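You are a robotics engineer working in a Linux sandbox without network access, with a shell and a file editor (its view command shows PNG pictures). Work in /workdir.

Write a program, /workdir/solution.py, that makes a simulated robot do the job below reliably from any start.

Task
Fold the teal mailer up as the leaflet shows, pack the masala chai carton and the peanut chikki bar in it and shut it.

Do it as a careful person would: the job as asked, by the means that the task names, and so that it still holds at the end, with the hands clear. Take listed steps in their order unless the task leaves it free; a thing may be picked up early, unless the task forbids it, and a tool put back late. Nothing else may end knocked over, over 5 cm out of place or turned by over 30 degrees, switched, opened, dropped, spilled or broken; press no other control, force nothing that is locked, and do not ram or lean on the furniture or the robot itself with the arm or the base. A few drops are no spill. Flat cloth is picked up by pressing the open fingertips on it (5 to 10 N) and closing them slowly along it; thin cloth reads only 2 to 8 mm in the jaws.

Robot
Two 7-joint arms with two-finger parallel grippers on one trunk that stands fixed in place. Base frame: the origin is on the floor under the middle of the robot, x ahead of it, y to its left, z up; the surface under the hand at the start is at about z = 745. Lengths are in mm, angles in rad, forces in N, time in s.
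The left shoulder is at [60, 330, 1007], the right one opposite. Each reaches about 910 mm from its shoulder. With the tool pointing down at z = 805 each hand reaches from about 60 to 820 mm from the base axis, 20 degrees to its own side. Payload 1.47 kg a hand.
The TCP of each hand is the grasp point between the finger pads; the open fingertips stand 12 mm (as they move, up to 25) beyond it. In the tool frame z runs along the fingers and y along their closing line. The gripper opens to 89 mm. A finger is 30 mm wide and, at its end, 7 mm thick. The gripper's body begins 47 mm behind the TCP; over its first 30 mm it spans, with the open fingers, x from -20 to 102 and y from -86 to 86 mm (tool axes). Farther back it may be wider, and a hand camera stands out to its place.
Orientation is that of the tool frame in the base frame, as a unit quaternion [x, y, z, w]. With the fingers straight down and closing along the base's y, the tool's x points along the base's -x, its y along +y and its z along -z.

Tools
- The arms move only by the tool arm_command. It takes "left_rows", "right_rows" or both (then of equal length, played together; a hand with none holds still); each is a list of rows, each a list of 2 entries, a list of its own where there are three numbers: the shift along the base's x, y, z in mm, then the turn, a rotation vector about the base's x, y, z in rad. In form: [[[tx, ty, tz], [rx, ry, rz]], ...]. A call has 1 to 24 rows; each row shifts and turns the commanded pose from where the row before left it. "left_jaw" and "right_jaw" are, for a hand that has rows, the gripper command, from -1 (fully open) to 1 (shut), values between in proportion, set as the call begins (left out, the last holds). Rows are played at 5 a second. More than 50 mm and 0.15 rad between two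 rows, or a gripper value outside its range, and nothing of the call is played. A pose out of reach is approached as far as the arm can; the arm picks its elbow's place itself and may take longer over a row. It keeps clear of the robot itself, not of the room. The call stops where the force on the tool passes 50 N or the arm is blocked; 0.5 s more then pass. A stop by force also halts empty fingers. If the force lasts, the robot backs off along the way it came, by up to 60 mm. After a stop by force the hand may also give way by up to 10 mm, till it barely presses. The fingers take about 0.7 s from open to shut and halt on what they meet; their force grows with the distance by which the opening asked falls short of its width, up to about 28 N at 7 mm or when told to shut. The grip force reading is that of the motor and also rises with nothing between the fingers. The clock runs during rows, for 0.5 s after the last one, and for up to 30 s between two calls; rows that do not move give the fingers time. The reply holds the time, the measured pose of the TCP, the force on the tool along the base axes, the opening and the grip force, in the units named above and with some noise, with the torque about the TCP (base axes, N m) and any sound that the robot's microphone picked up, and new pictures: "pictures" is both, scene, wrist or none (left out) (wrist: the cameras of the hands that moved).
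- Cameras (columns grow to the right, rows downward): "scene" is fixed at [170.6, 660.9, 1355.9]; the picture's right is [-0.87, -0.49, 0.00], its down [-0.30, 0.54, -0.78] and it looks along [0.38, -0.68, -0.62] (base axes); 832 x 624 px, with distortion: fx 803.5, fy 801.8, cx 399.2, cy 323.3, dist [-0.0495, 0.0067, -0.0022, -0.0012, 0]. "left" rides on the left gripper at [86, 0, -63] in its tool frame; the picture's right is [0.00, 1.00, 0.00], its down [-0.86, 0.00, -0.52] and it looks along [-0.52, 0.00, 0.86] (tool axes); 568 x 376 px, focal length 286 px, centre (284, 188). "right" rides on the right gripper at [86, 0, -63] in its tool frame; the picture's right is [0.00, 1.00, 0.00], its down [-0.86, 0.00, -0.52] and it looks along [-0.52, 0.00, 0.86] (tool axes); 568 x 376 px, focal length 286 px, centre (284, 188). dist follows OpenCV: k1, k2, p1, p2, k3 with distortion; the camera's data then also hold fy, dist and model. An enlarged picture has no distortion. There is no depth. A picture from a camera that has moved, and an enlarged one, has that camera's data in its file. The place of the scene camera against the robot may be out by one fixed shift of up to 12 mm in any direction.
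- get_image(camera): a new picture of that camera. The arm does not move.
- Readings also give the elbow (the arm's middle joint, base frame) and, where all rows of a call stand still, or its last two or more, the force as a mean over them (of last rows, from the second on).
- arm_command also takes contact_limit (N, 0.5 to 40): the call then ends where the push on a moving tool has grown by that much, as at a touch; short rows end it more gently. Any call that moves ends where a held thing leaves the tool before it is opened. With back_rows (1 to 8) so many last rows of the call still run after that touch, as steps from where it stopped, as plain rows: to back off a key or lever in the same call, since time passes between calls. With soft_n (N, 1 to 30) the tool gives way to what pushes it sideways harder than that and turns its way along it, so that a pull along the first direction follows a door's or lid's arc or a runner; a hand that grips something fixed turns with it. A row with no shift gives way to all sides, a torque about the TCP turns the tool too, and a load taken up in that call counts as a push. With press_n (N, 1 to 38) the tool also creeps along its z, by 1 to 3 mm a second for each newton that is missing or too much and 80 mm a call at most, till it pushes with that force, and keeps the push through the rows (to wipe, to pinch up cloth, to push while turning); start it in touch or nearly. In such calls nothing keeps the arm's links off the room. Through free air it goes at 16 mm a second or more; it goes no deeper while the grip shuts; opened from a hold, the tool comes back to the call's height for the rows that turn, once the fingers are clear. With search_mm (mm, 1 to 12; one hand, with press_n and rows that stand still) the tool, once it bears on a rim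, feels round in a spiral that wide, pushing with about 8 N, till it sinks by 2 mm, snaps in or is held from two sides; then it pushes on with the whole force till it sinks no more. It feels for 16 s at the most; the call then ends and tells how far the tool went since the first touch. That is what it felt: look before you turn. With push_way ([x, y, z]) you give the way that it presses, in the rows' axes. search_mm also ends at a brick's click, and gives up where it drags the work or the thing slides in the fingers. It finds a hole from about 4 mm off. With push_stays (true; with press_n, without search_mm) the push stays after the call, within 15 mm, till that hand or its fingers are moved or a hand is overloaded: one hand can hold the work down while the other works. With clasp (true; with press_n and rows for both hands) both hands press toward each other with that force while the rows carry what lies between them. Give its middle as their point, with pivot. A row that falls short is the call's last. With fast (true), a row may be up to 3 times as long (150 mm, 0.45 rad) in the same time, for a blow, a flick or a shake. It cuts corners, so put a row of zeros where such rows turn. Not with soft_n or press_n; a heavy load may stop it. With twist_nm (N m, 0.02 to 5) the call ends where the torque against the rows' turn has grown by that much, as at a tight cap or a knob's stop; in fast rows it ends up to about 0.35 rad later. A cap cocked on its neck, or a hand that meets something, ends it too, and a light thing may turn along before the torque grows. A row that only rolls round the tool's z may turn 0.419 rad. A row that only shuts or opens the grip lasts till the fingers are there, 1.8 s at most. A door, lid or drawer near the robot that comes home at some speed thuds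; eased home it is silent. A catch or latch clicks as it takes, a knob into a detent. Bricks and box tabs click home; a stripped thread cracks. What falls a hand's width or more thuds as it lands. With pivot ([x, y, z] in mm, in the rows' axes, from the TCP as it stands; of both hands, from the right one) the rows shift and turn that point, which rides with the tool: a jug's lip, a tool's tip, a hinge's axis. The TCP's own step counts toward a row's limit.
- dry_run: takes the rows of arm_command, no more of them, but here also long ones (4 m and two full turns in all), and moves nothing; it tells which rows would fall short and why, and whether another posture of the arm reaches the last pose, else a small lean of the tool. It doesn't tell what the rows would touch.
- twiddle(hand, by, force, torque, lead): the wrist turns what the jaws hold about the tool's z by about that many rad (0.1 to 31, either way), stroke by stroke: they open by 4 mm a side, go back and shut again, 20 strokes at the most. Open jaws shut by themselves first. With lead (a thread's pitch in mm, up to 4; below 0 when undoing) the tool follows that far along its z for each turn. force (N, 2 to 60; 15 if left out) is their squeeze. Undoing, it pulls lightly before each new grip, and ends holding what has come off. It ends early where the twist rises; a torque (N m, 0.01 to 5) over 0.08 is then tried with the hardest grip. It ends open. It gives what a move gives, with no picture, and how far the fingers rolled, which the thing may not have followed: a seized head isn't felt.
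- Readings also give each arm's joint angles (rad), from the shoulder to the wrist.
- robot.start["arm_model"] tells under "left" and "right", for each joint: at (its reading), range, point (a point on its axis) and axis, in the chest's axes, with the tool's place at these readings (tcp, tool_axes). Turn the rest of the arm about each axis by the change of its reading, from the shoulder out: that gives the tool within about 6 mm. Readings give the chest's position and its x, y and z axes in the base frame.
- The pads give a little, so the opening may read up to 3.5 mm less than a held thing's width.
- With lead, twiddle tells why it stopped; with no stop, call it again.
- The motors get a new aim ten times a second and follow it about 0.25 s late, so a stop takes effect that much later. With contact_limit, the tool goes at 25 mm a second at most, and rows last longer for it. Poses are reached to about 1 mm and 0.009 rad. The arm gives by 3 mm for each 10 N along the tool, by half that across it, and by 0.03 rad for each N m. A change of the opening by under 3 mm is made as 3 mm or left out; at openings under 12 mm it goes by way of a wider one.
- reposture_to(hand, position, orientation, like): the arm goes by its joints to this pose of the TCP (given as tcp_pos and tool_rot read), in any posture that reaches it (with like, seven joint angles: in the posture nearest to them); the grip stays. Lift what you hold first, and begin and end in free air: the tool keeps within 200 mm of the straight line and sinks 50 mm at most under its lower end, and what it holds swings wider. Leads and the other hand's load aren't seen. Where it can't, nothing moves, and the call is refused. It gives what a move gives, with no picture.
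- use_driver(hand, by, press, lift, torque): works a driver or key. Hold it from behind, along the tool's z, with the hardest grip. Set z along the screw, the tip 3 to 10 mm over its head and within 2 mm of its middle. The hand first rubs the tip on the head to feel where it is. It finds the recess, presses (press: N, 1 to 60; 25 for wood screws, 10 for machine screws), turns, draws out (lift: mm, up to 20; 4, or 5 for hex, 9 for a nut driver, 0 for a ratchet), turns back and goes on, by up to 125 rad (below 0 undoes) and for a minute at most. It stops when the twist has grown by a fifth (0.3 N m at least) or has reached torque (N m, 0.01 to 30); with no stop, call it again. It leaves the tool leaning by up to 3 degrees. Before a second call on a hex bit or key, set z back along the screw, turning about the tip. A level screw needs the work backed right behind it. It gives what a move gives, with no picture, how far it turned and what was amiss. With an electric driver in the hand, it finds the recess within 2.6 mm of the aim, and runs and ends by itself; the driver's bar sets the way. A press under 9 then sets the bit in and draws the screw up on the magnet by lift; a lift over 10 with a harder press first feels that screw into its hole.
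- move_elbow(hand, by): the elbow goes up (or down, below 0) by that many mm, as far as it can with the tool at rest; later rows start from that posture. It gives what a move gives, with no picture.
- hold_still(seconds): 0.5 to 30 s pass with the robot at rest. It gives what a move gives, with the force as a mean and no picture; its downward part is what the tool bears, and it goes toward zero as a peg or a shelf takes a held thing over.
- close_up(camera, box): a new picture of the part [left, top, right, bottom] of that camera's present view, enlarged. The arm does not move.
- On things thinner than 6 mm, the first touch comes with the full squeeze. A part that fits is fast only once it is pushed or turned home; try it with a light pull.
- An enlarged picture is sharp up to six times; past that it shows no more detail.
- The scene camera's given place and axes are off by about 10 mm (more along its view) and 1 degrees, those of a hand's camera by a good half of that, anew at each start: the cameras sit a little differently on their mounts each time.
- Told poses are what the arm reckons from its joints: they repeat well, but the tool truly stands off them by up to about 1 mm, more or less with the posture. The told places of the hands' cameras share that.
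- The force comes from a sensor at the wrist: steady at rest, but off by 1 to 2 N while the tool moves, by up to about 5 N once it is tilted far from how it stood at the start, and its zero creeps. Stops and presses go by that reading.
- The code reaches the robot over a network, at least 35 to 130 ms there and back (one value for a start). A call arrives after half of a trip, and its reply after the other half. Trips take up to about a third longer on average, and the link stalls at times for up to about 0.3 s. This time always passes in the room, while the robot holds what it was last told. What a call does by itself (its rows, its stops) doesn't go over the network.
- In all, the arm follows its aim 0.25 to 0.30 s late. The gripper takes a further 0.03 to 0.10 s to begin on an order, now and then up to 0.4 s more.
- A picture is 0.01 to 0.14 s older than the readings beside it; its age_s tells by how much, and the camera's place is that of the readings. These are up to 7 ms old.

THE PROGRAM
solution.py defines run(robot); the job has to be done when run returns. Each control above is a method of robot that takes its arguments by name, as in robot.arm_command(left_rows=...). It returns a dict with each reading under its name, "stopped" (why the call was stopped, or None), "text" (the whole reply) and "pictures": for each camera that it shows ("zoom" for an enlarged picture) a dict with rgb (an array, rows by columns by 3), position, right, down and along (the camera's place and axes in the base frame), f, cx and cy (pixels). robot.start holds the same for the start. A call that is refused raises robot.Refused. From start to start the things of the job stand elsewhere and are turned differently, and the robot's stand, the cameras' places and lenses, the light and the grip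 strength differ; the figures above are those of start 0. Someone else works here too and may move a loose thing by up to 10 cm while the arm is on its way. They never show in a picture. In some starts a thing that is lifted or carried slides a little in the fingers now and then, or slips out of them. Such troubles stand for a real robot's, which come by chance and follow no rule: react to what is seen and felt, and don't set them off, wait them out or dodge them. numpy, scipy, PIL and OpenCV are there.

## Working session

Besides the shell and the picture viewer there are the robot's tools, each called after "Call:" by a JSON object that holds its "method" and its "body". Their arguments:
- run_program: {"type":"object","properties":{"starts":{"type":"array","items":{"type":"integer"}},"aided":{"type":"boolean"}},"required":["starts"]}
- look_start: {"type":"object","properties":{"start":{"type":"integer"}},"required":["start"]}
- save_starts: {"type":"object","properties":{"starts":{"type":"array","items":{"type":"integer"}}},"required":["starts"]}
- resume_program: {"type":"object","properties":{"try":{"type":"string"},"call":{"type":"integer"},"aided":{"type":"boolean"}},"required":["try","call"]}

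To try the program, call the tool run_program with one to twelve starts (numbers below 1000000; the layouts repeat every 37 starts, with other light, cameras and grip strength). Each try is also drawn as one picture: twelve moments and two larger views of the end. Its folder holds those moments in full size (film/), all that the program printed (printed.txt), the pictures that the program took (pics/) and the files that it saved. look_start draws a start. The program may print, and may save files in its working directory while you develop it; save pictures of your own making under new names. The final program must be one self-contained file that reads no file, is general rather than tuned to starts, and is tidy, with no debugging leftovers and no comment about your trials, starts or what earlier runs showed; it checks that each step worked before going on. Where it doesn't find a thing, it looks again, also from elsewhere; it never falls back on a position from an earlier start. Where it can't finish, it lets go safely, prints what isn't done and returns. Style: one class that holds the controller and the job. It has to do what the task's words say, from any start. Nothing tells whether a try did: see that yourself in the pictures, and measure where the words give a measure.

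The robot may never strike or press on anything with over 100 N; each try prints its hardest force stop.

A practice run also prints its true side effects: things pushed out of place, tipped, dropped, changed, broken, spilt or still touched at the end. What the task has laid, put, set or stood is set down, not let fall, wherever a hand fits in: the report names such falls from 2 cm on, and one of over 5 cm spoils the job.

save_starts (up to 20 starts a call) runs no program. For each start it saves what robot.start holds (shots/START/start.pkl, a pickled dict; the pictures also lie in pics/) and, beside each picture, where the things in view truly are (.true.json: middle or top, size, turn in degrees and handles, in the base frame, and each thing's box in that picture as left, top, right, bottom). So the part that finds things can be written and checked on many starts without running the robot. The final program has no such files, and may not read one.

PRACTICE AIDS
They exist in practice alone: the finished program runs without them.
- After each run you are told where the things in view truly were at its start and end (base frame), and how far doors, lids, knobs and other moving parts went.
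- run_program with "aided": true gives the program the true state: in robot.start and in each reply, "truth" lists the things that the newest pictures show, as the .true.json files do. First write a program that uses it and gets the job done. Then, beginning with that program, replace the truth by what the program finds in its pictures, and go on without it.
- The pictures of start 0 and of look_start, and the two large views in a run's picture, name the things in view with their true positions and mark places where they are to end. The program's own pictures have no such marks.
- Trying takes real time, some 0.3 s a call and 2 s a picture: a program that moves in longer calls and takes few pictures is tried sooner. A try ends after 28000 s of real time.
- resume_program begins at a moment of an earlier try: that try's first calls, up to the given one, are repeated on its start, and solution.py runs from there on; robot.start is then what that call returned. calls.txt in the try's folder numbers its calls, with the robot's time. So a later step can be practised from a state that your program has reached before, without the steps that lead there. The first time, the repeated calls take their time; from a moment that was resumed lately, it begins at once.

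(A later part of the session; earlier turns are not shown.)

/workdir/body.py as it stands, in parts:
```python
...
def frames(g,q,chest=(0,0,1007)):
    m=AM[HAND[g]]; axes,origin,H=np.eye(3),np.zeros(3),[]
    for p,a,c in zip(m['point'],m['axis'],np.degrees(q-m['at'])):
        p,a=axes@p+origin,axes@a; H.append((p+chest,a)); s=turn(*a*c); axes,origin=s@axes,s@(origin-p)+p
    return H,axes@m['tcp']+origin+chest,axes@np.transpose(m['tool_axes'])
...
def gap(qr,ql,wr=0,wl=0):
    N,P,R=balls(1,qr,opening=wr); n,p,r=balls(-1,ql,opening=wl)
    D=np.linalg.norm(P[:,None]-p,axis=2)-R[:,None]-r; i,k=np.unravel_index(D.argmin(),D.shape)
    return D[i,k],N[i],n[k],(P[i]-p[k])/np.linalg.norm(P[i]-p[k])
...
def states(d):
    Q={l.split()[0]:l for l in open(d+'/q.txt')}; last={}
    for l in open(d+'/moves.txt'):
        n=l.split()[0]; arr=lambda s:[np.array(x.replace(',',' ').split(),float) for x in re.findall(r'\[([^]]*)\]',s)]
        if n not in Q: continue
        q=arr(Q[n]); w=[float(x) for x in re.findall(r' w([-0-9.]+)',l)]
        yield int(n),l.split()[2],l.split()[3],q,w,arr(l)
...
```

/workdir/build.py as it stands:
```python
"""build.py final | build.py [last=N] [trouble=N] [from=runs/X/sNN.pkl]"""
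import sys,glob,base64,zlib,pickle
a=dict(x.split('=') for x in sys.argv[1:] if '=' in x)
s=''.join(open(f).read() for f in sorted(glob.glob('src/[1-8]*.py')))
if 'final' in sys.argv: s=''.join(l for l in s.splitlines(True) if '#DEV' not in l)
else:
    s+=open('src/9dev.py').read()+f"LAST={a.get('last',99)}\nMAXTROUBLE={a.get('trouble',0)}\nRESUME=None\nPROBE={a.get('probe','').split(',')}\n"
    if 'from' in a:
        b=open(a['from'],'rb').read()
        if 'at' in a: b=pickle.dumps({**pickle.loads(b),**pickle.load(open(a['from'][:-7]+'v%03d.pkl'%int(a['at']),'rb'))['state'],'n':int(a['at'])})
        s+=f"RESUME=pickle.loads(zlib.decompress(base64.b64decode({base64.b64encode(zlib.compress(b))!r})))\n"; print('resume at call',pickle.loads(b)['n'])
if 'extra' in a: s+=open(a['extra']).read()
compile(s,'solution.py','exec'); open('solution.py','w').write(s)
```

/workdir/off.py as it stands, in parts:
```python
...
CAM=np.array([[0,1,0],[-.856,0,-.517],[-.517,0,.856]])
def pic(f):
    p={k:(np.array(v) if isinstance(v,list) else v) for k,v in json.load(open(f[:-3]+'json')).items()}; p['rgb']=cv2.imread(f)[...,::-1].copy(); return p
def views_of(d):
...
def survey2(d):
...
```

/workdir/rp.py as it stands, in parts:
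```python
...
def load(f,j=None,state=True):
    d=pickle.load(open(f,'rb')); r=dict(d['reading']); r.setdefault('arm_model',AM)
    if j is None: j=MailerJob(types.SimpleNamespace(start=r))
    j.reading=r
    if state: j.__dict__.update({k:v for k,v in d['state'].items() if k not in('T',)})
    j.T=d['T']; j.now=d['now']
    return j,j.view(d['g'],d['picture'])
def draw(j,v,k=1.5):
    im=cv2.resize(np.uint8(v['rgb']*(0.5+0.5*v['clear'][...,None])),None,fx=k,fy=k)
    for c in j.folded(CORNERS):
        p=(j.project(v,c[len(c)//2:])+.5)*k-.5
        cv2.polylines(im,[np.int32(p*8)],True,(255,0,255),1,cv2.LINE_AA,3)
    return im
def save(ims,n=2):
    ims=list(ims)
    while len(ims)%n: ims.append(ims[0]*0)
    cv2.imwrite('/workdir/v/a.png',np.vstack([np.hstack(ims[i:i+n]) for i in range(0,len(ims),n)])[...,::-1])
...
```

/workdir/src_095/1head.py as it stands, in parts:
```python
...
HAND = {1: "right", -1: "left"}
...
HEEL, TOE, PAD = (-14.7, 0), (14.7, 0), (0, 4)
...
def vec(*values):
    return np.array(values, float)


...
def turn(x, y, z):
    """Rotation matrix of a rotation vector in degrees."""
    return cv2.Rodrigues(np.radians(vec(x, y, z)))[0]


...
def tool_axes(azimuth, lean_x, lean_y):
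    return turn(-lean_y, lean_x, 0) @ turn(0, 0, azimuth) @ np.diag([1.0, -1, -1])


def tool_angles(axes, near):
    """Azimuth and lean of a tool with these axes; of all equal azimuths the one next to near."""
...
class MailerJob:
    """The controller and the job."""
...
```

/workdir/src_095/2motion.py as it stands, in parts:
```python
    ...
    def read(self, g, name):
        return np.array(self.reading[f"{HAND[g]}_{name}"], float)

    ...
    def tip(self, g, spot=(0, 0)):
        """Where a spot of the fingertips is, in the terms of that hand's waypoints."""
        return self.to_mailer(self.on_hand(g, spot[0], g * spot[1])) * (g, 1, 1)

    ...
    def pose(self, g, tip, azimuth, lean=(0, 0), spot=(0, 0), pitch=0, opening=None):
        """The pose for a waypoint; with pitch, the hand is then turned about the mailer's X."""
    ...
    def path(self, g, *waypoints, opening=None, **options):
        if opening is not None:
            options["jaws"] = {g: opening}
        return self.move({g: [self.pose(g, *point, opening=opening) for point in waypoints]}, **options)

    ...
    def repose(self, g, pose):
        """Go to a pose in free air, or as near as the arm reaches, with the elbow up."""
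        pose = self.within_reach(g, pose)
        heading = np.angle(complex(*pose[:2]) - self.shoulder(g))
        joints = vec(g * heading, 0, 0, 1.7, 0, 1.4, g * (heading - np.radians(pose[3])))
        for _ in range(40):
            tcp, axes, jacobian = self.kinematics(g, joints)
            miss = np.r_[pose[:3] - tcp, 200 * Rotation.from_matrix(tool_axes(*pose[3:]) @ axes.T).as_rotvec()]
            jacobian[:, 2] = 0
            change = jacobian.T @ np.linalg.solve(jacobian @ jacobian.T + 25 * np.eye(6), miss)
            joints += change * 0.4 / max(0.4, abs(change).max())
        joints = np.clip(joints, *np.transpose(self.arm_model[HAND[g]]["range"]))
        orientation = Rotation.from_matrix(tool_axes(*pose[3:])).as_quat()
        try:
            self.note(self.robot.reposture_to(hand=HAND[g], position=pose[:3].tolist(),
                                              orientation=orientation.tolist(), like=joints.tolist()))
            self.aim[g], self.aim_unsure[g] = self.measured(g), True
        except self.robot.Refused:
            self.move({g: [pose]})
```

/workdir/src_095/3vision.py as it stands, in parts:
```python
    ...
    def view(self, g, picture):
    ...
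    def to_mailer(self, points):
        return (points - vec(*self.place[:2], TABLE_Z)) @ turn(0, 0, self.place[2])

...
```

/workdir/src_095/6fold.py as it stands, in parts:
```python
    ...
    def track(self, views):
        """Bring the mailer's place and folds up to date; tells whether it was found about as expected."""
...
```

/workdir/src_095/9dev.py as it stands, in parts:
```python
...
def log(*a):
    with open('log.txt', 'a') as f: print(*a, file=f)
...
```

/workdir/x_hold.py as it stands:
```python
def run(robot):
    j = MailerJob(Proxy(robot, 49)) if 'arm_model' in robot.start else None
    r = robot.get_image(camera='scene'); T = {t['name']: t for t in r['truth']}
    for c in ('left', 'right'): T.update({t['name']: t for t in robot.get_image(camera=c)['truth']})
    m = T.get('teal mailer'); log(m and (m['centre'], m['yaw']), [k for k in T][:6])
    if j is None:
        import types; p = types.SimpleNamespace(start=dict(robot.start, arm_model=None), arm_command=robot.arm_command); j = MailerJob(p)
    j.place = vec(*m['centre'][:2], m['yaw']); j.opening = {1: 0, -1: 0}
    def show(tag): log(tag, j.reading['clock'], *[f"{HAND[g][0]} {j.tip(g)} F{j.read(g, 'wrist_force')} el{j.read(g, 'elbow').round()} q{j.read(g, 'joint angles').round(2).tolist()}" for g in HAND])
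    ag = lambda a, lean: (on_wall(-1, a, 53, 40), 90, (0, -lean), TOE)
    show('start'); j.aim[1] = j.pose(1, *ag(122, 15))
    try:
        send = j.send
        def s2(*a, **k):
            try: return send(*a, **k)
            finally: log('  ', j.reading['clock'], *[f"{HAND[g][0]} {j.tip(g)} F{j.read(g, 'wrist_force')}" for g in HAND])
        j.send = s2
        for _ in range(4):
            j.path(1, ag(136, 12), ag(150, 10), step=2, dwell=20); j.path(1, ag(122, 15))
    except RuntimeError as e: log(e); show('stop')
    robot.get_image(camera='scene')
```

View /workdir/v/a.png

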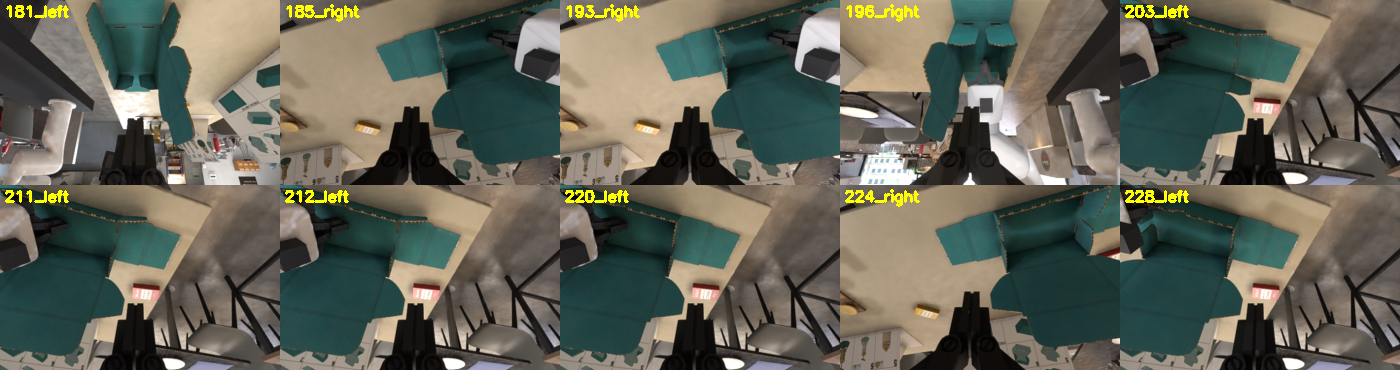

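```bash
cd /workdir && awk '$1>=116 && $1<=144' runs/095_start1046/calls.txt | sed 's/arm_command/a/;s/get_image/IMG/;s/reposture_to/R/;s/ s / /' | tr '\n' ';'; echo; for r in 064_start11 077_start40; do grep -B3 "TROUBLE.*stopped" runs/$r/log.txt | cut -c1-220 | tail -4; done
```

```text
116 224.5 a;117 227.1 R;118 227.2 IMG;119 227.6 IMG;120 229.8 a;121 235.3 a;122 237.6 a;123 239.8 a;124 241.4 a;125 243.8 R;126 243.9 IMG;127 245.5 R;128 245.6 IMG;129 248.2 a;130 249.1 a;131 249.9 a;132 250.8 a;133 251.7 a;134 252.6 a;135 253.5 a;136 254.4 a;137 255.3 a;138 256.2 a;139 257.1 a;140 258.0 a;141 259.3 a;142 260.6 a;143 262.3 a;144 266.3 R;
STEP 5 folding in the right back ear call 94 t 173.1
 look 98 l ok 0.82 [0.5 0.8 0.2] [481.4  -1.6 257.5] err [-0.5 -0.5  0.5  0. ] F=80/78 B=93/nan rbe=-3/-24
   ! 99 ['stopped in row 8 (left hand): the force on the tool passed its limit at 50 N (the readings are from after the stop); the commanded pose is now the measured one']
TROUBLE 99 the arm was stopped (stopped in row 8 (left hand): the force on the tool passed its limit at 50 N (the readings are from after the stop); the commanded pose is now the measured one)
TROUBLE 290 the arm was stopped (None)
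   ! 294 ["left hand out of reach, approached as far as the arm can: row 1 (row 1: the arm would meet the robot's body; short by 10.0 mm and 0.0 rad)"]
   ! 295 ["left hand out of reach, approached as far as the arm can: row 1 (row 1: the arm would meet the robot's body; short by 15.0 mm and 0.14 rad)"]
TROUBLE 295 the arm was stopped (None)
```

```bash
cd /workdir && cat > x_hold.py <<'E'
def run(robot):
    import types
    T = {}
    for c in ('left', 'right'): T.update({t['name']: t for t in robot.get_image(camera=c)['truth']})
    m = T.get('teal mailer'); log(m and (m['centre'], m['yaw']))
    j = MailerJob(types.SimpleNamespace(start=dict(robot.start, arm_model=None), arm_command=robot.arm_command))
    j.place = vec(*m['centre'][:2], m['yaw']); j.opening = {1: 0, -1: 0}
    def show(): log(j.reading['clock'], j.reading.get('stopped'), *[f"{HAND[g][0]} {j.tip(g)} F{j.read(g, 'wrist_force')}" for g in HAND], j.read(1, 'elbow').round(), j.read(1, 'joint angles').round(2).tolist(), [l[:260] for l in j.reading['text'].split('\n') if not l.startswith(('clock', 'left_', 'right_', 'chest')) and 'joints allow' not in l])
    send = j.send
    def s2(*a, **k):
        try: return send(*a, **k)
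        finally: show()
    j.send = s2; show()
    try: j.path(1, *[(tip, 270, (15, 0)) for tip in [(170, -104, 70), (160, -106, 24), (126, -106, 20)]])
    except RuntimeError as e: log(e)
    robot.get_image(camera='scene')
E
python3 build.py extra=x_hold.py
```

```text
(no output)
```

Call:
{"method": "resume_program", "body": {"try": "095_start1046", "call": 128, "aided": true}}

```text
start 1046: the program ran to its end; ended at 261 s after 5 calls; force stops 1, the hardest at 50 N; side effects: gift box is still touched; picture: runs/098_start1046/film.png
truly, at the start (base frame, mm): teal mailer middle [490.0, -145.0, 746.0], turned 23.0 degrees; masala chai carton middle [648.0, 185.0, 755.0], turned -177.0 degrees; teal mailer inside top [488.0, -141.0, 748.0], turned 23.0 degrees; peanut chikki bar middle [654.0, -408.0, 753.0], turned 127.0 degrees; teal mailer left front ear middle [417.0, -269.0, 746.0], turned to -0.0 degrees (shut 90.0, open 0.0); teal mailer left outer wall middle [375.0, -193.0, 746.0], turned to -0.0 degrees (shut 90.0, open 0.0); teal mailer left wall top middle [342.0, -206.0, 746.0], turned to -0.0 degrees (shut 90.0, open 0.0); teal mailer left inner wall middle [311.0, -219.0, 746.0], turned to -0.0 degrees (shut 90.0, open 0.0); teal mailer front wall middle [524.0, -226.0, 746.0], turned to 0.0 degrees (shut 90.0, open 0.0); teal mailer left back ear middle [351.0, -109.0, 746.0], turned to 0.0 degrees (shut 90.0, open 0.0); teal mailer right front ear middle [629.0, -180.0, 746.0], turned to -0.0 degrees (shut 90.0, open 0.0); teal mailer back wall middle [456.0, -63.0, 746.0], turned to -0.0 degrees (shut 90.0, open 0.0); steel gathiya die middle [433.0, -598.0, 767.0], turned -7.0 degrees; die rest middle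 [479.0, -604.0, 755.0], turned -97.0 degrees; teal mailer right outer wall middle [605.0, -97.0, 746.0], turned to -0.0 degrees (shut 90.0, open 0.0); brass sev die middle [525.0, -610.0, 767.0], turned -7.0 degrees
truly, at the end (base frame, mm): teal mailer middle [478.0, 1.0, 746.0], turned -97.0 degrees; masala chai carton middle [648.0, 185.0, 755.0], turned -177.0 degrees; teal mailer inside top [482.0, 0.0, 748.0], turned -97.0 degrees; peanut chikki bar middle [654.0, -408.0, 753.0], turned 127.0 degrees; teal mailer front wall middle [417.0, 8.0, 777.0], turned to 81.4 degrees (shut 90.0, open 0.0); teal mailer back wall middle [540.0, -6.0, 778.0], turned to 79.6 degrees (shut 90.0, open 0.0); teal mailer right front ear middle [432.0, -83.0, 780.0], turned to 93.5 degrees (shut 90.0, open 0.0); teal mailer left outer wall middle [493.0, 125.0, 747.0], turned to 0.0 degrees (shut 90.0, open 0.0); teal mailer left front ear middle [426.0, 122.0, 776.0], turned to -11.9 degrees (shut 90.0, open 0.0); teal mailer left back ear middle [560.0, 106.0, 775.0], turned to -16.8 degrees (shut 90.0, open 0.0); teal mailer right outer wall middle [463.0, -123.0, 746.0], turned to -0.0 degrees (shut 90.0, open 0.0); teal mailer right wall top middle [459.0, -158.0, 747.0], turned to 0.2 degrees (shut 90.0, open 0.0); teal mailer left wall top middle [497.0, 160.0, 747.0], turned to -0.2 degrees (shut 90.0, open 0.0); teal mailer lid middle [555.0, -8.0, 863.0], turned to 0.5 degrees (shut 90.0, open 0.0); teal mailer right inner wall middle [455.0, -192.0, 747.0], turned to -0.0 degrees (shut 90.0, open 0.0); teal mailer right back ear middle [505.0, -90.0, 781.0], turned to 96.9 degrees (shut 90.0, open 0.0)
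truly, parts that move: teal mailer left front ear turns from 90 (shut) to 0 (open) degrees: -0 at the start, -27.9 to -0 on the way, -11.9 at the end; teal mailer left outer wall turns from 90 (shut) to 0 (open) degrees: -0 at the start, -0.4 to 4.4 on the way, 0 at the end; teal mailer left wall top turns from 90 (shut) to 0 (open) degrees: -0 at the start, -0.3 to 0.1 on the way, -0.2 at the end; teal mailer left inner wall turns from 90 (shut) to 0 (open) degrees: -0 at the start, -0 to 0.4 on the way, 0.4 at the end; teal mailer front wall turns from 90 (shut) to 0 (open) degrees: 0 at the start, 0 to 147.1 on the way, 81.4 at the end; teal mailer left back ear turns from 90 (shut) to 0 (open) degrees: 0 at the start, -37.5 to 0.2 on the way, -16.8 at the end; teal mailer right front ear turns from 90 (shut) to 0 (open) degrees: -0 at the start, -27.9 to 163.1 on the way, 93.5 at the end; teal mailer back wall turns from 90 (shut) to 0 (open) degrees: -0 at the start, -0 to 150.7 on the way, 79.6 at the end
```

```bash
cd /workdir && cp good_095.py solution.py; cat runs/098*/log.txt | sed -E 's/ +/ /g; s/right hand out of reach, approached as far as the arm can//' | cut -c1-420 | awk 'NR<=6 || NR>=13'; cp $(ls runs/098*/pics/*scene.png | tail -1) v/a.png
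```

```text
([478.0, 1.0, 746.0], -97.0)
251.8 None r [149.8 0.4 330.6] F[ 0.2 0.2 -0.3] l [25. -8.6 9.1] F[-5.8 1.5 32.5] [ 73. -322. 1304.] [0.38, -0.13, 0.04, 1.8, 0.0, 1.46, 2.11] ['taken']
257.6 None r [164.8 -72.6 146. ] F[ 0.3 0.5 -0.4] l [25. -8.5 9.1] F[-5.5 1.6 32. ] [ 30. -386. 1298.] [0.79, -0.37, -0.37, 2.58, 0.03, 0.8, -1.22] ['stops so far: 1, the hardest at 50 N']
261.0 None r [ 125.6 -104.6 19.3] F[ 0.4 0.7 -0.2] l [25. -8.5 9.1] F[-5.7 1.5 33.3] [ 106. -316. 1301.] [1.71, -0.05, -1.12, 2.73, 0.56, 0.3, -2.96] ['stops so far: 1, the hardest at 50 N']
```

View /workdir/v/a.png

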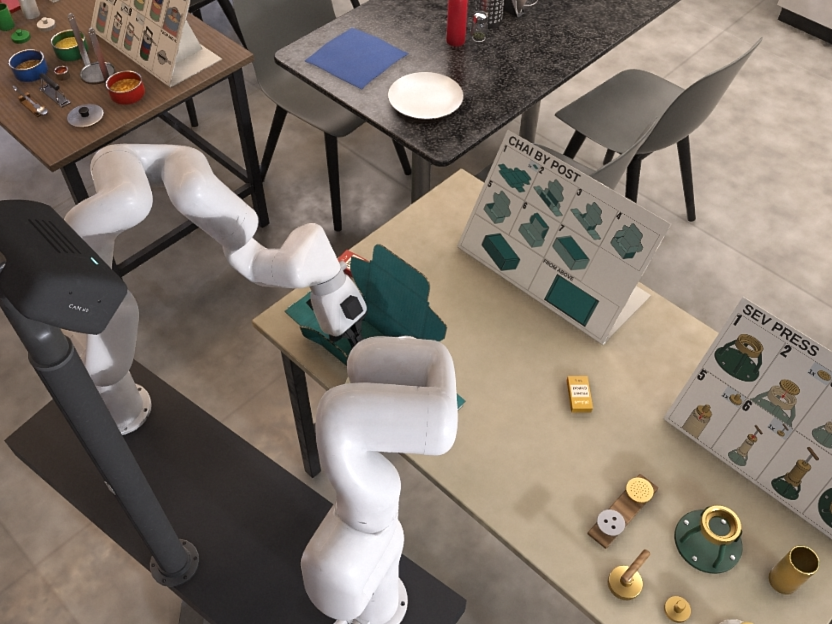

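```bash
cd /workdir && cat > t1.py <<'E'
from off import *
d='runs/095_start1046'
j,V=survey2(d)
j.place=vec(478,1,-97); j.folds.update({'front':81,'back':80,('front ear',1):91,('front ear',-1):-11,('back ear',1):96,('back ear',-1):-15}); j.holds={-1:'floor'}; j.in_work=[('front ear',1)]; j.opening={1:0,-1:0}
hp=j.pose(-1,(38,-9,3),0,(26,0),TOE); r=dict(j.reading); r['left_tcp_pos']=hp[:3]; r['left_tool_rot']=Rotation.from_matrix(tool_axes(*hp[3:])).as_quat(); r['left_elbow']=vec(220,290,1250)
ims=[]; st=(j.place.copy(),dict(j.folds))
for n in (155,157,185,193):
    p=pic(f'{d}/pics/{n}_right.png'); R=Rotation.from_matrix(np.array([p['right'],p['down'],p['along']]).T@CAM)
    r['right_tool_rot']=R.as_quat(); r['right_tcp_pos']=p['position']-R.apply([86,0,-63]); j.reading=r
    j.place,j.folds=st[0].copy(),dict(st[1])
    v=j.view(1,p); ok=j.track([v]); print(n,ok,j.agreement,j.doubt.round(2).tolist(),j.place,{k:round(a) for k,a in j.folds.items() if a}); ims.append(draw(j,v,1.2))
save(ims[:2])
E
python3 t1.py
```

```text
155 False 0.0 [30.0, 30.0, 10.0] [478.   1. -97.] {'front': 81, 'back': 80, ('front ear', 1): 91, ('back ear', 1): 96, ('front ear', -1): -11, ('back ear', -1): -15}
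157 False 0.0 [30.0, 30.0, 10.0] [478.   1. -97.] {'front': 81, 'back': 80, ('front ear', 1): 91, ('back ear', 1): 96, ('front ear', -1): -11, ('back ear', -1): -15}
185 True 0.8849557522123894 [0.37, 0.37, 0.16] [481.8   1.6 -96.6] {'front': 81, 'back': 80, ('front ear', 1): 93, ('back ear', 1): 96, ('front ear', -1): -11, ('back ear', -1): -15}
193 True 0.908256880733945 [0.37, 0.39, 0.16] [482.    1.8 -96.6] {'front': 81, 'back': 81, ('front ear', 1): 96, ('back ear', 1): 96, ('front ear', -1): -11, ('back ear', -1): -15}
```

View /workdir/v/a.png

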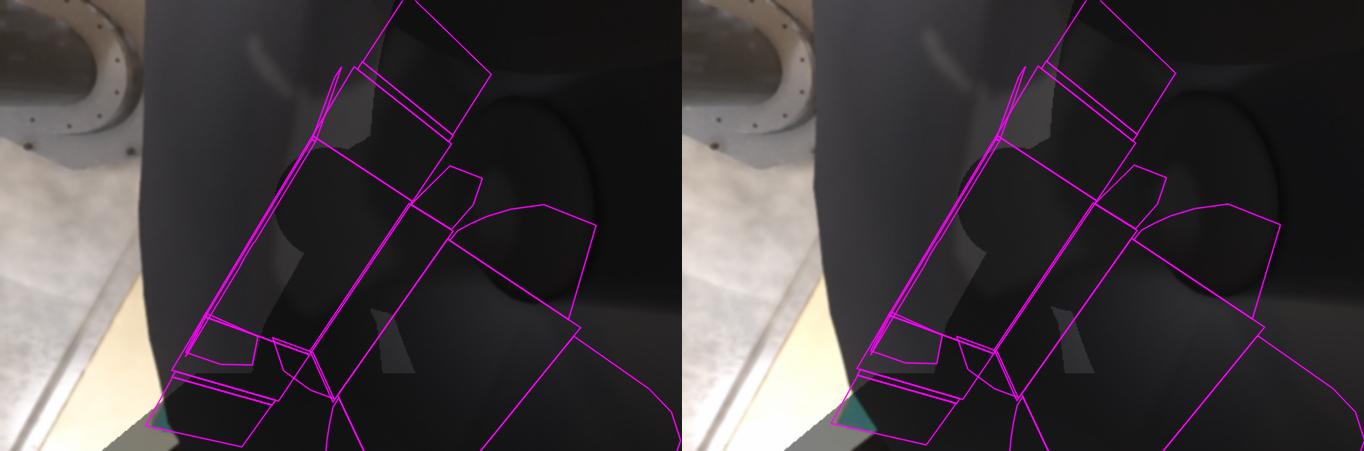

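```bash
cd /workdir && cat body.py | head -70; python3 - <<'E'
from off import *
d='runs/095_start1046'
j,V=views_of(d); j.place=vec(481.8,1.6,-96.6)
for n in (146,147,155,157,177,185):
    p=pic(f'{d}/pics/{n}_right.png'); R=Rotation.from_matrix(np.array([p['right'],p['down'],p['along']]).T@CAM)
    tcp=p['position']-R.apply([86,0,-63]); print(n,'cam',p['position'],j.to_mailer(p['position']),'tcp',j.to_mailer(tcp),tool_angles(turn(0,0,96.6)@R.as_matrix(),200))
E
grep " repose " runs/083_start1018/q.txt | head -3 | cut -c1-250; ls runs/*/q.txt | wc -l
```

```text
from rp import *
from scipy.optimize import least_squares
def frames(g,q,chest=(0,0,1007)):
    m=AM[HAND[g]]; axes,origin,H=np.eye(3),np.zeros(3),[]
    for p,a,c in zip(m['point'],m['axis'],np.degrees(q-m['at'])):
        p,a=axes@p+origin,axes@a; H.append((p+chest,a)); s=turn(*a*c); axes,origin=s@axes,s@(origin-p)+p
    return H,axes@m['tcp']+origin+chest,axes@np.transpose(m['tool_axes'])
def balls(g,q,chest=(0,0,1007),opening=0):
    H,tcp,T=frames(g,q,chest); (p4,a4),(p5,a5),(p6,a6),(p7,a7)=H[3:]
    w=p5+a5*((p6-p5)@a5); f=a5*np.sign((w-p4)@a5); z=T[:,2]; k=tcp+z*((w-tcp)@z); s=a6*SIDE[g]
    C=[('j6',w-s*5,w+s*62,40),('j7',k-z*-0,k+z*110,40),('web',w,k,38),('tube',w+s*70,w+s*62-f*90,26),('tube',w+s*62-f*90,w-f*150,30),('fore',w-f*150,w-f*230,40),('fore',w-f*230,p4,45),
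       ('body',tcp-z*150+T[:,1]*10,tcp-z*85+T[:,1]*22,36),('body',tcp-z*150-T[:,1]*10,tcp-z*85-T[:,1]*22,36),('cam',tcp+T@(92,0,-72),tcp+T@(40,0,-110),16),('box',tcp+T@(-40,-10,-115),tcp+T@(-40,10,-115),18),
       ('link',tcp+T@(0,opening/2+22,-35),tcp+T@(0,45,-70),16),('link',tcp+T@(0,-opening/2-22,-35),tcp+T@(0,-45,-70),16)]
    N=[];P=[];R=[]
    for n,a,b,r in C:
        c=max(2,int(np.linalg.norm(a-b)/12)); P+=list(np.linspace(a,b,c)); R+=[r]*c; N+=[n]*c
    return N,np.array(P),np.array(R)
SIDE={1:-1,-1:1}
def gap(qr,ql,wr=0,wl=0):
    N,P,R=balls(1,qr,opening=wr); n,p,r=balls(-1,ql,opening=wl)
    D=np.linalg.norm(P[:,None]-p,axis=2)-R[:,None]-r; i,k=np.unravel_index(D.argmin(),D.shape)
    return D[i,k],N[i],n[k],(P[i]-p[k])/np.linalg.norm(P[i]-p[k])
def overlay(pic,reading):
    im=pic['rgb'].copy(); A=np.array([pic[k] for k in('right','down','along')])
    for g in HAND:
        N,P,R=balls(g,np.array(reading[HAND[g]+'_joint angles']),reading['chest position'],reading[HAND[g]+'_opening']); m=np.zeros(im.shape[:2],np.uint8)
        for p,r in zip((P-pic['position'])@A.T,R):
            if p[2]>120: cv2.circle(m,(int(pic['f']*p[0]/p[2]+pic['cx']),int(pic['f']*p[1]/p[2]+pic['cy'])),int(pic['f']*r/p[2]),1,-1)
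        cv2.drawContours(im,cv2.findContours(m,cv2.RETR_LIST,cv2.CHAIN_APPROX_NONE)[0],-1,(255,0,255) if g>0 else (0,0,255),1)
    return im
import re
def states(d):
    Q={l.split()[0]:l for l in open(d+'/q.txt')}; last={}
    for l in open(d+'/moves.txt'):
        n=l.split()[0]; arr=lambda s:[np.array(x.replace(',',' ').split(),float) for x in re.findall(r'\[([^]]*)\]',s)]
        if n not in Q: continue
        q=arr(Q[n]); w=[float(x) for x in re.findall(r' w([-0-9.]+)',l)]
        yield int(n),l.split()[2],l.split()[3],q,w,arr(l)
def refine(g,q0,elbow,tip,w):
    def f(q):
        H,tcp,T=frames(g,q); return np.r_[(q-q0)/0.03,H[3][0]-elbow,(tcp+T[:,2]*tip_length(max(w,0))-tip)/2]
    return least_squares(f,q0,max_nfev=4).x
def gaps(d,lim=60):
    L=open(d+'/log.txt').read(); pl=[(int(m[1]),np.array(m[2].split(),float)) for m in re.finditer(r'look (\d+) . ok \S+ \[[^]]*\] \[([^]]*)\]',L)]
    for n,who,line,q,w,a in states(d):
        p=[x for k,x in pl if k<n]
        if not p or gap(q[0],q[2],*w)[0]>lim+40: continue
        p=p[-1]; J=[refine(g,q[2*i],q[2*i+1],turn(0,0,p[2])@(a[2*i]*(g,1,1))+vec(*p[:2],TABLE_Z),w[i]) for i,g in enumerate(HAND)]
        G=gap(*J,*w)
        if G[0]<lim: yield n,who,line,round(G[0]),G[1],G[2],G[3]@turn(0,0,p[2]),J,a,p
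146 cam [ 306.9 -101.8 1048.7] [ 122.8 -161.9  303.7] tcp [140.8 -66.9 258.6] [257.5   0.7 -11.6]
147 cam [ 306.9 -101.7 1048.7] [ 122.7 -161.9  303.7] tcp [140.7 -66.9 258.6] [257.5   0.7 -11.6]
155 cam [ 371.7  101.9 1029.9] [ -87.  -120.9  284.9] tcp [-37.7 -65.6 208.2] [214.4  17.6  -5.4]
157 cam [ 371.7  102.3 1030.5] [ -87.4 -120.9  285.5] tcp [-37.5 -66.1 208.9] [214.2  17.3  -5.2]
177 cam [ 451.9 -293.  1004.8] [296.1   4.2 259.8] tcp [189.6   4.5 254.2] [359.9  33.2  -0.2]
185 cam [ 301.4  -94.4 1048.2] [ 116.1 -168.2  303.2] tcp [138.2 -74.1 258.2] [255.    0.2 -11.7]
2 repose 350 [-0.8 -0.3 -0.2  1.9 -0.   1.5  2.2] [  36. -318. 1303.] [ 0.4 -0.3  0.   2.   0.   1.5 -2.4] [  15.  349. 1301.]
3 repose 350 [ 0.5 -0.3 -0.   2.  -0.   1.5 -2.4] [  16. -354. 1301.] [ 0.4 -0.3  0.   2.   0.   1.5 -2.4] [  15.  349. 1301.]
39 repose 350 [0.  0.2 0.  1.7 0.1 1.2 0.5] [ 163. -328. 1286.] [ 0.3  0.8  0.3  1.6  0.6  0.6 -0.1] [ 288.  234. 1173.]
120
```

View /workdir/runs/095_start1046/film/06_248s.png

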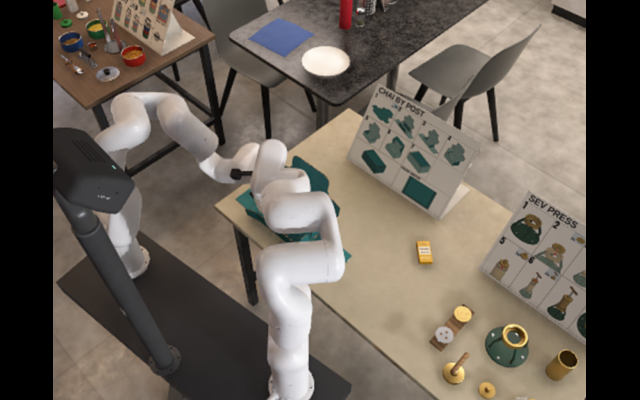

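```bash
cd /workdir && cat > sw.py <<'E'
from body import *
def swings(pat):
    for d in sorted(glob.glob(pat)):
        try: S=list(states(d)); L=open(d+'/log.txt').read()
        except: continue
        st=[(int(m[2]),int(m[1])) for m in re.finditer(r'STEP (\d+) .* call (\d+)',L)]
        for a,b in zip(S,S[1:]):
            if b[1] not in('repose','reposture'): continue
            i=int(abs(a[3][2]-b[3][2]).max()>abs(a[3][0]-b[3][0]).max()); g=1-2*i; q0,q1=a[3][2*i],b[3][2*i]
            Q=np.linspace(q0,q1,11); P=np.array([frames(g,q)[1] for q in Q]); dev=P-np.linspace(P[0],P[-1],11); k=np.linalg.norm(dev,axis=1).argmax()
            G=[gap(*((q,a[3][2]) if g>0 else (a[3][0],q)))[0] for q in Q]
            yield dict(d=d[5:],n=b[0],step=max([s for c,s in st if c<b[0]],default=-1),g=g,q0=q0,q1=q1,dev=dev[k],sw=np.linalg.norm(dev[k]),gap=min(G),gap0=min(G[0],G[-1]),other=a[3][2-2*i],way=np.linalg.norm(P[0]-P[-1]))
if __name__=='__main__':
    R=list(swings(sys.argv[1])); pickle.dump(R,open('v/sw.pkl','wb')); print(len(R),np.percentile([r['sw'] for r in R],[50,75,90,97,99,100]))
    for s in range(19):
        X=[r for r in R if r['step']==s]
        if X: print(s,len(X),'swing',np.percentile([r['sw'] for r in X],[50,90,100]).round(),'j3',np.percentile([abs(r['q0'][2]) for r in X],[50,90,100]),'gap',round(min(r['gap'] for r in X)))
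    for r in sorted(R,key=lambda r:-r['sw'])[:8]+sorted(R,key=lambda r:r['gap'])[:6]: print(r['d'],r['n'],r['step'],r['g'],r['q0'],r['q1'],r['dev'].round(),round(r['gap']),round(r['gap0']))
E
python3 sw.py 'runs/0[789]*' | sed -E 's/ +/ /g'
```

```text
1250 [ 4.1 17.8 48. 120.1 203.8 240.3]
0 80 swing [ 27. 88. 105.] j3 [0.5 0.9 1.3] gap 150
2 19 swing [ 1. 6. 212.] j3 [0.4 0.7 2.3] gap 145
3 50 swing [1. 3. 7.] j3 [0.2 0.4 0.6] gap 150
4 42 swing [ 16. 72. 130.] j3 [0.6 1. 2.5] gap 233
5 86 swing [ 3. 24. 72.] j3 [0.3 0.8 1.1] gap 109
6 39 swing [ 13. 166. 205.] j3 [0.7 2.7 2.8] gap 84
7 122 swing [ 4. 52. 104.] j3 [0.5 1.2 1.7] gap 81
8 38 swing [15. 45. 79.] j3 [0.7 1.1 1.3] gap 97
9 128 swing [ 19. 99. 149.] j3 [0.8 1.2 1.6] gap 83
10 97 swing [ 2. 50. 240.] j3 [0.1 1. 2.6] gap 73
11 116 swing [ 3. 23. 47.] j3 [0.1 0.2 0.7] gap 36
12 52 swing [ 14. 38. 165.] j3 [0.1 0.5 2.1] gap 79
13 9 swing [ 5. 51. 209.] j3 [0.5 0.9 2.3] gap 110
14 68 swing [ 1. 3. 12.] j3 [0.2 0.4 0.6] gap 169
15 33 swing [1. 5. 7.] j3 [0.3 0.4 0.5] gap 116
16 66 swing [ 1. 7. 11.] j3 [0.4 0.5 0.6] gap 126
17 35 swing [ 3. 9. 12.] j3 [0.5 0.6 0.6] gap 219
18 19 swing [ 10. 180. 228.] j3 [1.5 1.9 2. ] gap 210
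078_start40 205 10 -1 [ 2.8 1. -2.6 2.6 0.4 1.2 -2.7] [ 0.4 -0.8 -0. 2.6 -0.1 1.2 -2.2] [ -92. 21. -221.] 103 201
073_start50 329 18 -1 [-1.6 1. 2. 2.4 -0.6 0.9 2.5] [ 0.1 -0.3 0. 2.4 0.7 1. 1.6] [ -94. 9. -208.] 214 273
070_start46 203 10 -1 [ 2.8 1. -2.5 2.6 0.5 1.3 -2.7] [ 0.5 -0.8 -0. 2.6 -0.2 1.2 -2.1] [ -98. 29. -203.] 96 162
074_start66 187 10 -1 [ 2.9 0.9 -2.5 2.5 0.4 1.2 -2.7] [ 0.5 -0.7 -0. 2.6 -0.1 1.1 -2.2] [ -75. 34. -210.] 75 149
074_start61 180 10 -1 [ 2.9 0.9 -2.5 2.6 0.5 1.2 -2.7] [ 0.6 -0.7 -0. 2.6 -0.2 1.1 -2.1] [ -92. 40. -198.] 85 168
077_start42 189 10 -1 [ 2.8 0.9 -2.4 2.5 0.5 1.2 -2.6] [ 0.6 -0.6 -0. 2.5 -0.2 1.1 -2. ] [ -71. 40. -205.] 77 153
070_start53 214 10 -1 [ 2.8 0.8 -2.5 2.5 0.4 1.1 -2.7] [ 0.5 -0.6 -0. 2.5 -0.1 1.1 -2.2] [ -66. 23. -205.] 101 177
077_start100 39 2 1 [-2.4 -0.5 2.3 1.5 0.4 1.4 0.1] [0.1 0.3 0. 1.5 0.1 1.3 0.4] [-39. 1. 208.] 264 264
087_start1017 477 -1 -1 [ 0.8 1. 0.4 0.4 -0.3 1.8 -2.6] [ 0.8 0.5 0.1 1. -0. 1.6 -0.7] [ -6. -14. 5.] -33 24
087_start1017 434 -1 -1 [ 0.8 1. 0.2 0.4 -0.1 1.8 -2.6] [ 0.9 0.5 -0. 1. 0. 1.6 -0.7] [ -2. -11. 5.] -29 24
087_start1017 456 -1 -1 [ 0.8 1. 0.1 0.3 -0.1 1.8 -2.7] [ 0.9 0.5 -0. 1. 0. 1.6 -0.7] [ 1. -12. 7.] -27 24
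089_start1017 261 -1 -1 [ 0.8 0.8 0.1 0.7 -0.1 1.7 -2.5] [ 0.9 0.4 0.1 1.4 -0.2 1.2 -2.4] [ 6. -7. 4.] 5 5
089_start1017 229 -1 -1 [ 0.8 0.8 0.1 0.6 -0. 1.7 -2.5] [ 0.9 0.4 0. 1.4 -0.2 1.2 -2.4] [ 7. -8. 5.] 5 5
089_start1017 281 -1 -1 [ 0.8 0.8 0.1 0.7 -0. 1.7 -2.5] [ 0.9 0.4 0.1 1.4 -0.2 1.2 -2.4] [ 6. -6. 4.] 6 6
```

```bash
cd /workdir && python3 - <<'E'
from sw import *
print(AM['right']['range'],AM['left']['range'])
R=pickle.load(open('v/sw.pkl','rb'))
for r in sorted(R,key=lambda r:-r['sw']):
    if r['sw']>100 and r['step']!=10: print(r['d'],r['n'],r['step'],r['g'],r['q0'],r['q1'],r['dev'].round(),round(r['way']))
E
grep -n "repose(" src/[3-8]*.py | cut -c1-150
```

```text
[[-3.05433, 3.05433], [-2.02458, 2.05949], [-3.05433, 3.05433], [-0.05236, 3.15905], [-3.05433, 3.05433], [-1.65806, 3.10669], [-3.05433, 3.05433]] [[-3.05433, 3.05433], [-2.02458, 2.05949], [-3.05433, 3.05433], [-0.05236, 3.15905], [-3.05433, 3.05433], [-1.65806, 3.10669], [-3.05433, 3.05433]]
073_start50 329 18 -1 [-1.6  1.   2.   2.4 -0.6  0.9  2.5] [ 0.1 -0.3  0.   2.4  0.7  1.   1.6] [ -94.    9. -208.] 22
077_start100 39 2 1 [-2.4 -0.5  2.3  1.5  0.4  1.4  0.1] [0.1 0.3 0.  1.5 0.1 1.3 0.4] [-39.   1. 208.] 54
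074_start59 242 13 1 [-1.6  0.9  2.3  2.4 -0.8  1.3 -2. ] [ 0.5 -0.5 -0.   2.5 -0.1  1.  -2.6] [ -76.   -7. -194.] 44
074_start61 91 6 -1 [-2.   0.7  2.8  2.5 -0.4  1.2 -1.8] [ 0.6 -0.7 -0.   2.6 -0.2  1.1 -2.1] [ -57.   31. -195.] 50
077_start42 99 6 -1 [-2.1  0.7  2.8  2.5 -0.5  1.2 -1.8] [ 0.6 -0.6 -0.   2.5 -0.2  1.1 -2. ] [ -47.   36. -195.] 15
074_start66 95 6 -1 [-2.1  0.7  2.8  2.5 -0.4  1.2 -1.9] [ 0.6 -0.6 -0.   2.5 -0.2  1.1 -2.1] [ -47.   36. -195.] 17
074_start57 304 18 -1 [-1.7  1.   1.9  2.2 -0.5  1.1  2.1] [-0.2 -0.1  0.1  2.1  0.6  1.2  1.2] [ -63.  -22. -173.] 30
077_start69 305 18 1 [-1.7  0.8  1.9  2.3 -0.3  0.9  2.2] [-0.  -0.2  0.   2.3  0.7  1.   1.5] [ -60.    4. -169.] 7
077_start48 93 6 1 [-1.9  0.6  2.6  2.4 -0.5  1.2 -1.7] [ 0.6 -0.5 -0.   2.4 -0.2  1.1 -1.9] [ -39.  -14. -174.] 11
074_start60 325 18 -1 [-1.5  0.8  1.9  2.2 -0.3  1.   2.1] [ 0.1 -0.1 -0.   2.2  0.7  1.1  1.4] [ -56.   -7. -158.] 28
077_start48 210 12 -1 [-1.3  0.7  2.1  2.2 -0.7  1.2 -2.1] [ 0.5 -0.3  0.   2.3 -0.1  1.  -2.6] [ -43.    0. -159.] 44
070_start38 92 6 1 [-2.   0.5  2.7  2.4 -0.4  1.1 -1.9] [ 0.6 -0.4  0.   2.4 -0.2  1.  -2.1] [ -31.  -23. -158.] 21
070_start47 107 6 1 [-2.   0.5  2.7  2.4 -0.4  1.1 -1.9] [ 0.6 -0.4  0.   2.4 -0.2  1.  -2.1] [ -31.  -23. -158.] 21
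077_start72 306 18 -1 [-1.5  0.8  1.8  2.2 -0.3  1.   2. ] [ 0.  -0.1  0.   2.1  0.6  1.1  1.3] [ -45.   -3. -154.] 57
083_start1015 92 6 -1 [-2.   0.5  2.7  2.4 -0.4  1.1 -1.8] [ 0.7 -0.4  0.   2.4 -0.2  1.1 -2. ] [ -30.   26. -152.] 26
070_start50 92 6 -1 [-1.8  0.5  2.6  2.4 -0.5  1.1 -1.7] [ 0.7 -0.4  0.   2.4 -0.2  1.1 -1.9] [ -34.   20. -148.] 21
077_start71 92 6 -1 [-1.8  0.5  2.5  2.4 -0.5  1.1 -1.7] [ 0.6 -0.4  0.   2.4 -0.2  1.  -2. ] [ -35.   18. -148.] 17
077_start69 129 9 -1 [ 2.2 -1.  -1.2  2.  -1.1  1.5 -1.9] [ 0.5 -0.1 -0.   2.1 -0.1  0.9 -2.6] [-41.  26. 141.] 18
074_start65 129 9 -1 [ 2.3 -1.  -1.2  2.  -1.1  1.5 -1.9] [ 0.5 -0.1  0.   2.1 -0.1  0.9 -2.6] [-40.  28. 141.] 36
074_start65 151 9 -1 [ 2.3 -1.  -1.2  2.  -1.1  1.5 -1.9] [ 0.5 -0.1 -0.   2.1 -0.1  0.9 -2.6] [-40.  28. 141.] 36
074_start59 96 6 -1 [-1.7  0.5  2.6  2.4 -0.5  1.2 -1.6] [ 0.8 -0.4  0.   2.4 -0.2  1.1 -1.9] [ -25.   33. -142.] 6
077_start56 299 18 1 [-1.7  0.9  1.8  2.1 -0.4  1.1  2. ] [-0.5 -0.   0.2  2.1  0.6  1.3  1.2] [ -49.   25. -131.] 45
074_start65 92 6 1 [-2.1  0.4  2.6  2.3 -0.4  1.1 -1.9] [ 0.5 -0.4 -0.   2.4 -0.2  1.  -2.1] [ -26.  -10. -139.] 30
074_start67 299 18 -1 [-1.5  0.7  1.8  2.2 -0.2  1.   2. ] [-0.  -0.1  0.1  2.1  0.7  1.1  1.4] [ -36.    1. -134.] 62
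077_start69 151 9 -1 [ 2.2 -1.  -1.2  2.1 -1.   1.4 -1.9] [ 0.5 -0.1  0.   2.1 -0.1  0.9 -2.6] [-27.  29. 132.] 57
077_start102 129 9 -1 [ 2.2 -0.9 -1.2  2.  -1.   1.4 -1.9] [ 0.5 -0.1 -0.   2.1 -0.1  0.9 -2.5] [-34.  20. 125.] 29
077_start102 151 9 -1 [ 2.2 -0.9 -1.2  2.  -1.   1.4 -1.9] [ 0.5 -0.1 -0.   2.1 -0.1  0.9 -2.5] [-34.  20. 125.] 29
077_start40 71 4 1 [-1.5  0.4  2.5  2.3 -0.4  1.1 -1.9] [ 0.9 -0.3  0.   2.3 -0.1  1.  -2.1] [ -14.  -22. -127.] 13
083_start1015 145 9 1 [ 1.8 -1.  -1.3  2.1 -0.4  1.1 -2.1] [ 0.1 -0.1 -0.1  2.1  0.6  1.2  1.2] [-25. -38. 113.] 61
074_start68 294 18 -1 [-1.5  0.7  1.7  2.  -0.2  1.1  1.9] [-0.2  0.   0.1  2.   0.6  1.2  1.3] [ -28.  -14. -114.] 1
077_start100 71 4 1 [ 1.8 -1.1 -1.1  2.2 -1.   1.5 -2. ] [ 0.3 -0.3 -0.   2.3 -0.   0.9 -2.7] [-36. -16. 105.] 37
070_start45 129 9 -1 [ 2.2 -0.9 -1.2  2.1 -1.   1.4 -1.8] [ 0.6 -0.2  0.   2.2 -0.1  1.  -2.4] [-20.  25. 105.] 20
077_start102 3 0 1 [-0.8 -0.3 -0.2  1.9 -0.   1.5  2.2] [ 0.5 -0.3 -0.   2.  -0.   1.5 -2.4] [103. -19.   0.] 529
083_start1018 3 0 1 [-0.8 -0.3 -0.2  1.9 -0.   1.5  2.2] [ 0.5 -0.3 -0.   2.  -0.   1.5 -2.4] [103. -19.   0.] 529
083_start1017 129 9 -1 [ 2.3 -0.7 -1.3  2.  -0.9  1.3 -1.9] [ 0.7 -0.1  0.   2.  -0.1  1.  -2.4] [-17.  25. 100.] 42
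074_start57 136 9 1 [ 2.3 -0.8 -1.2  2.1 -0.9  1.3 -1.7] [ 0.7 -0.1  0.   2.1 -0.1  1.  -2.2] [-13. -23. 100.] 32
074_start65 108 7 -1 [ 2.1 -0.7 -1.3  2.  -0.9  1.3 -2. ] [ 0.5 -0.1  0.   2.1 -0.1  0.9 -2.6] [-22.  13. 101.] 27
074_start63 130 9 -1 [ 2.3 -0.7 -1.3  2.  -0.9  1.3 -1.7] [ 0.6 -0.1  0.   2.1 -0.1  1.  -2.3] [-16.  18. 100.] 35
077_start73 151 9 1 [ 2.4 -0.7 -1.3  2.  -0.8  1.3 -1.7] [ 0.8 -0.1 -0.   2.1 -0.1  1.  -2.2] [-11. -18.  99.] 14
083_start1017 108 7 -1 [ 2.3 -0.7 -1.3  2.  -0.8  1.3 -1.9] [ 0.7 -0.1 -0.   2.1 -0.1  1.  -2.4] [-13.  17.  99.] 14
070_start39 129 9 1 [ 2.2 -0.9 -1.1  2.1 -1.   1.4 -1.7] [ 0.6 -0.2 -0.   2.2 -0.1  1.  -2.4] [-24. -21.  95.] 49
src/5arrange.py:21:            self.repose(g, stations[0][g])
src/6fold.py:18:            self.repose(g, goal)
src/6fold.py:55:                self.repose(g, self.pose(g, (150, 40 * sind(other), 330), other))
src/7pack.py:49:                self.repose(g, vec(min(x, 620), y, 1090, azimuth, 0, 0))
src/7pack.py:69:        self.repose(g, viewpoint(260))
src/7pack.py:109:        self.repose(g, on_top(start, 260))
```

```bash
cd /workdir && cat > t2.py <<'E'
from sw import *
R=[r for r in pickle.load(open('v/sw.pkl','rb')) if r['step']>=0]
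print('via',frames(1,vec(0,0,0,1.7,0,1.4,0))[1:],)
for lo,hi in [(0,.5),(.5,.6),(.6,.7),(.7,.8),(.8,1),(1,4)]:
    X=[r for r in R if lo<abs(r['q0'][2])<=hi and r['way']<100]; print(lo,hi,len(X),np.percentile([r['sw'] for r in X],[50,90,100]).round(),'sink',min(r['dev'][2] for r in X).round())
for out,cl in [(0,2.4),(.15,2.4)]:
  O=[]
  for r in R:
    if abs(r['q0'][2])<=0.7: continue
    g=r['g']; tcp=frames(g,r['q1'])[1]; sh=np.array(AM[HAND[g]]['point'][0]); h=np.arctan2(*(tcp-sh)[1::-1])
    up=vec(g*h-out,0,0,1.7,0,1.4,r['q1'][6]); tw=np.clip(r['q0'][2],-cl,cl); a=up+tw*vec(-1,0,1,0,0,0,0)
    W=[r['q0'],a,up,r['q1']]; sw=[];sink=[];G=[]
    for q0,q1 in zip(W,W[1:]):
        Q=np.linspace(q0,q1,7); P=np.array([frames(g,q)[1] for q in Q]); sw.append(np.linalg.norm(P-np.linspace(P[0],P[-1],7),axis=1).max()); sink.append(min(P[0,2],P[-1,2])-P[:,2].min())
        G+=[gap(*((q,r['other']) if g>0 else (r['other'],q)))[0] for q in Q]
    O.append((*sw,*sink,min(G),abs(a[0]),r['step'],r['gap0']))
  O=np.array(O); print(out,len(O),'max',O.max(0),'p90',np.percentile(O,90,axis=0)[:6],'gaps',O[O[:,6].argsort()[:6]][:,[6,8,9]].round().tolist())
E
python3 t2.py
```

```text
via (array([ 548.3, -330. , 1089.3]), array([[ 1., -0.,  0.],
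       [-0., -1.,  0.],
       [ 0., -0., -1.]]))
0 0.5 527 [ 1.  6. 17.] sink -4.0
0.5 0.6 71 [10. 16. 24.] sink -10.0
0.6 0.7 43 [16. 23. 27.] sink -3.0
0.7 0.8 62 [24. 31. 41.] sink 4.0
0.8 1 72 [37. 63. 87.] sink -15.0
1 4 99 [ 97. 206. 240.] sink -221.0
0 242 max [ 62.7   0.1 192.1   0.    0.  145.8 513.3   2.9  18.  516.2] p90 [33.   0.   9.4  0.   0.   0. ] gaps [[101.0, 9.0, 101.0], [106.0, 10.0, 111.0], [112.0, 9.0, 112.0], [112.0, 9.0, 112.0], [113.0, 10.0, 113.0], [116.0, 9.0, 116.0]]
0.15 242 max [ 56.    0.1 191.9   0.    0.  145.8 516.2   2.7  18.  516.2] p90 [32.7  0.  10.7  0.   0.   0. ] gaps [[101.0, 9.0, 101.0], [109.0, 10.0, 111.0], [112.0, 9.0, 112.0], [112.0, 9.0, 112.0], [113.0, 10.0, 113.0], [116.0, 9.0, 116.0]]
```

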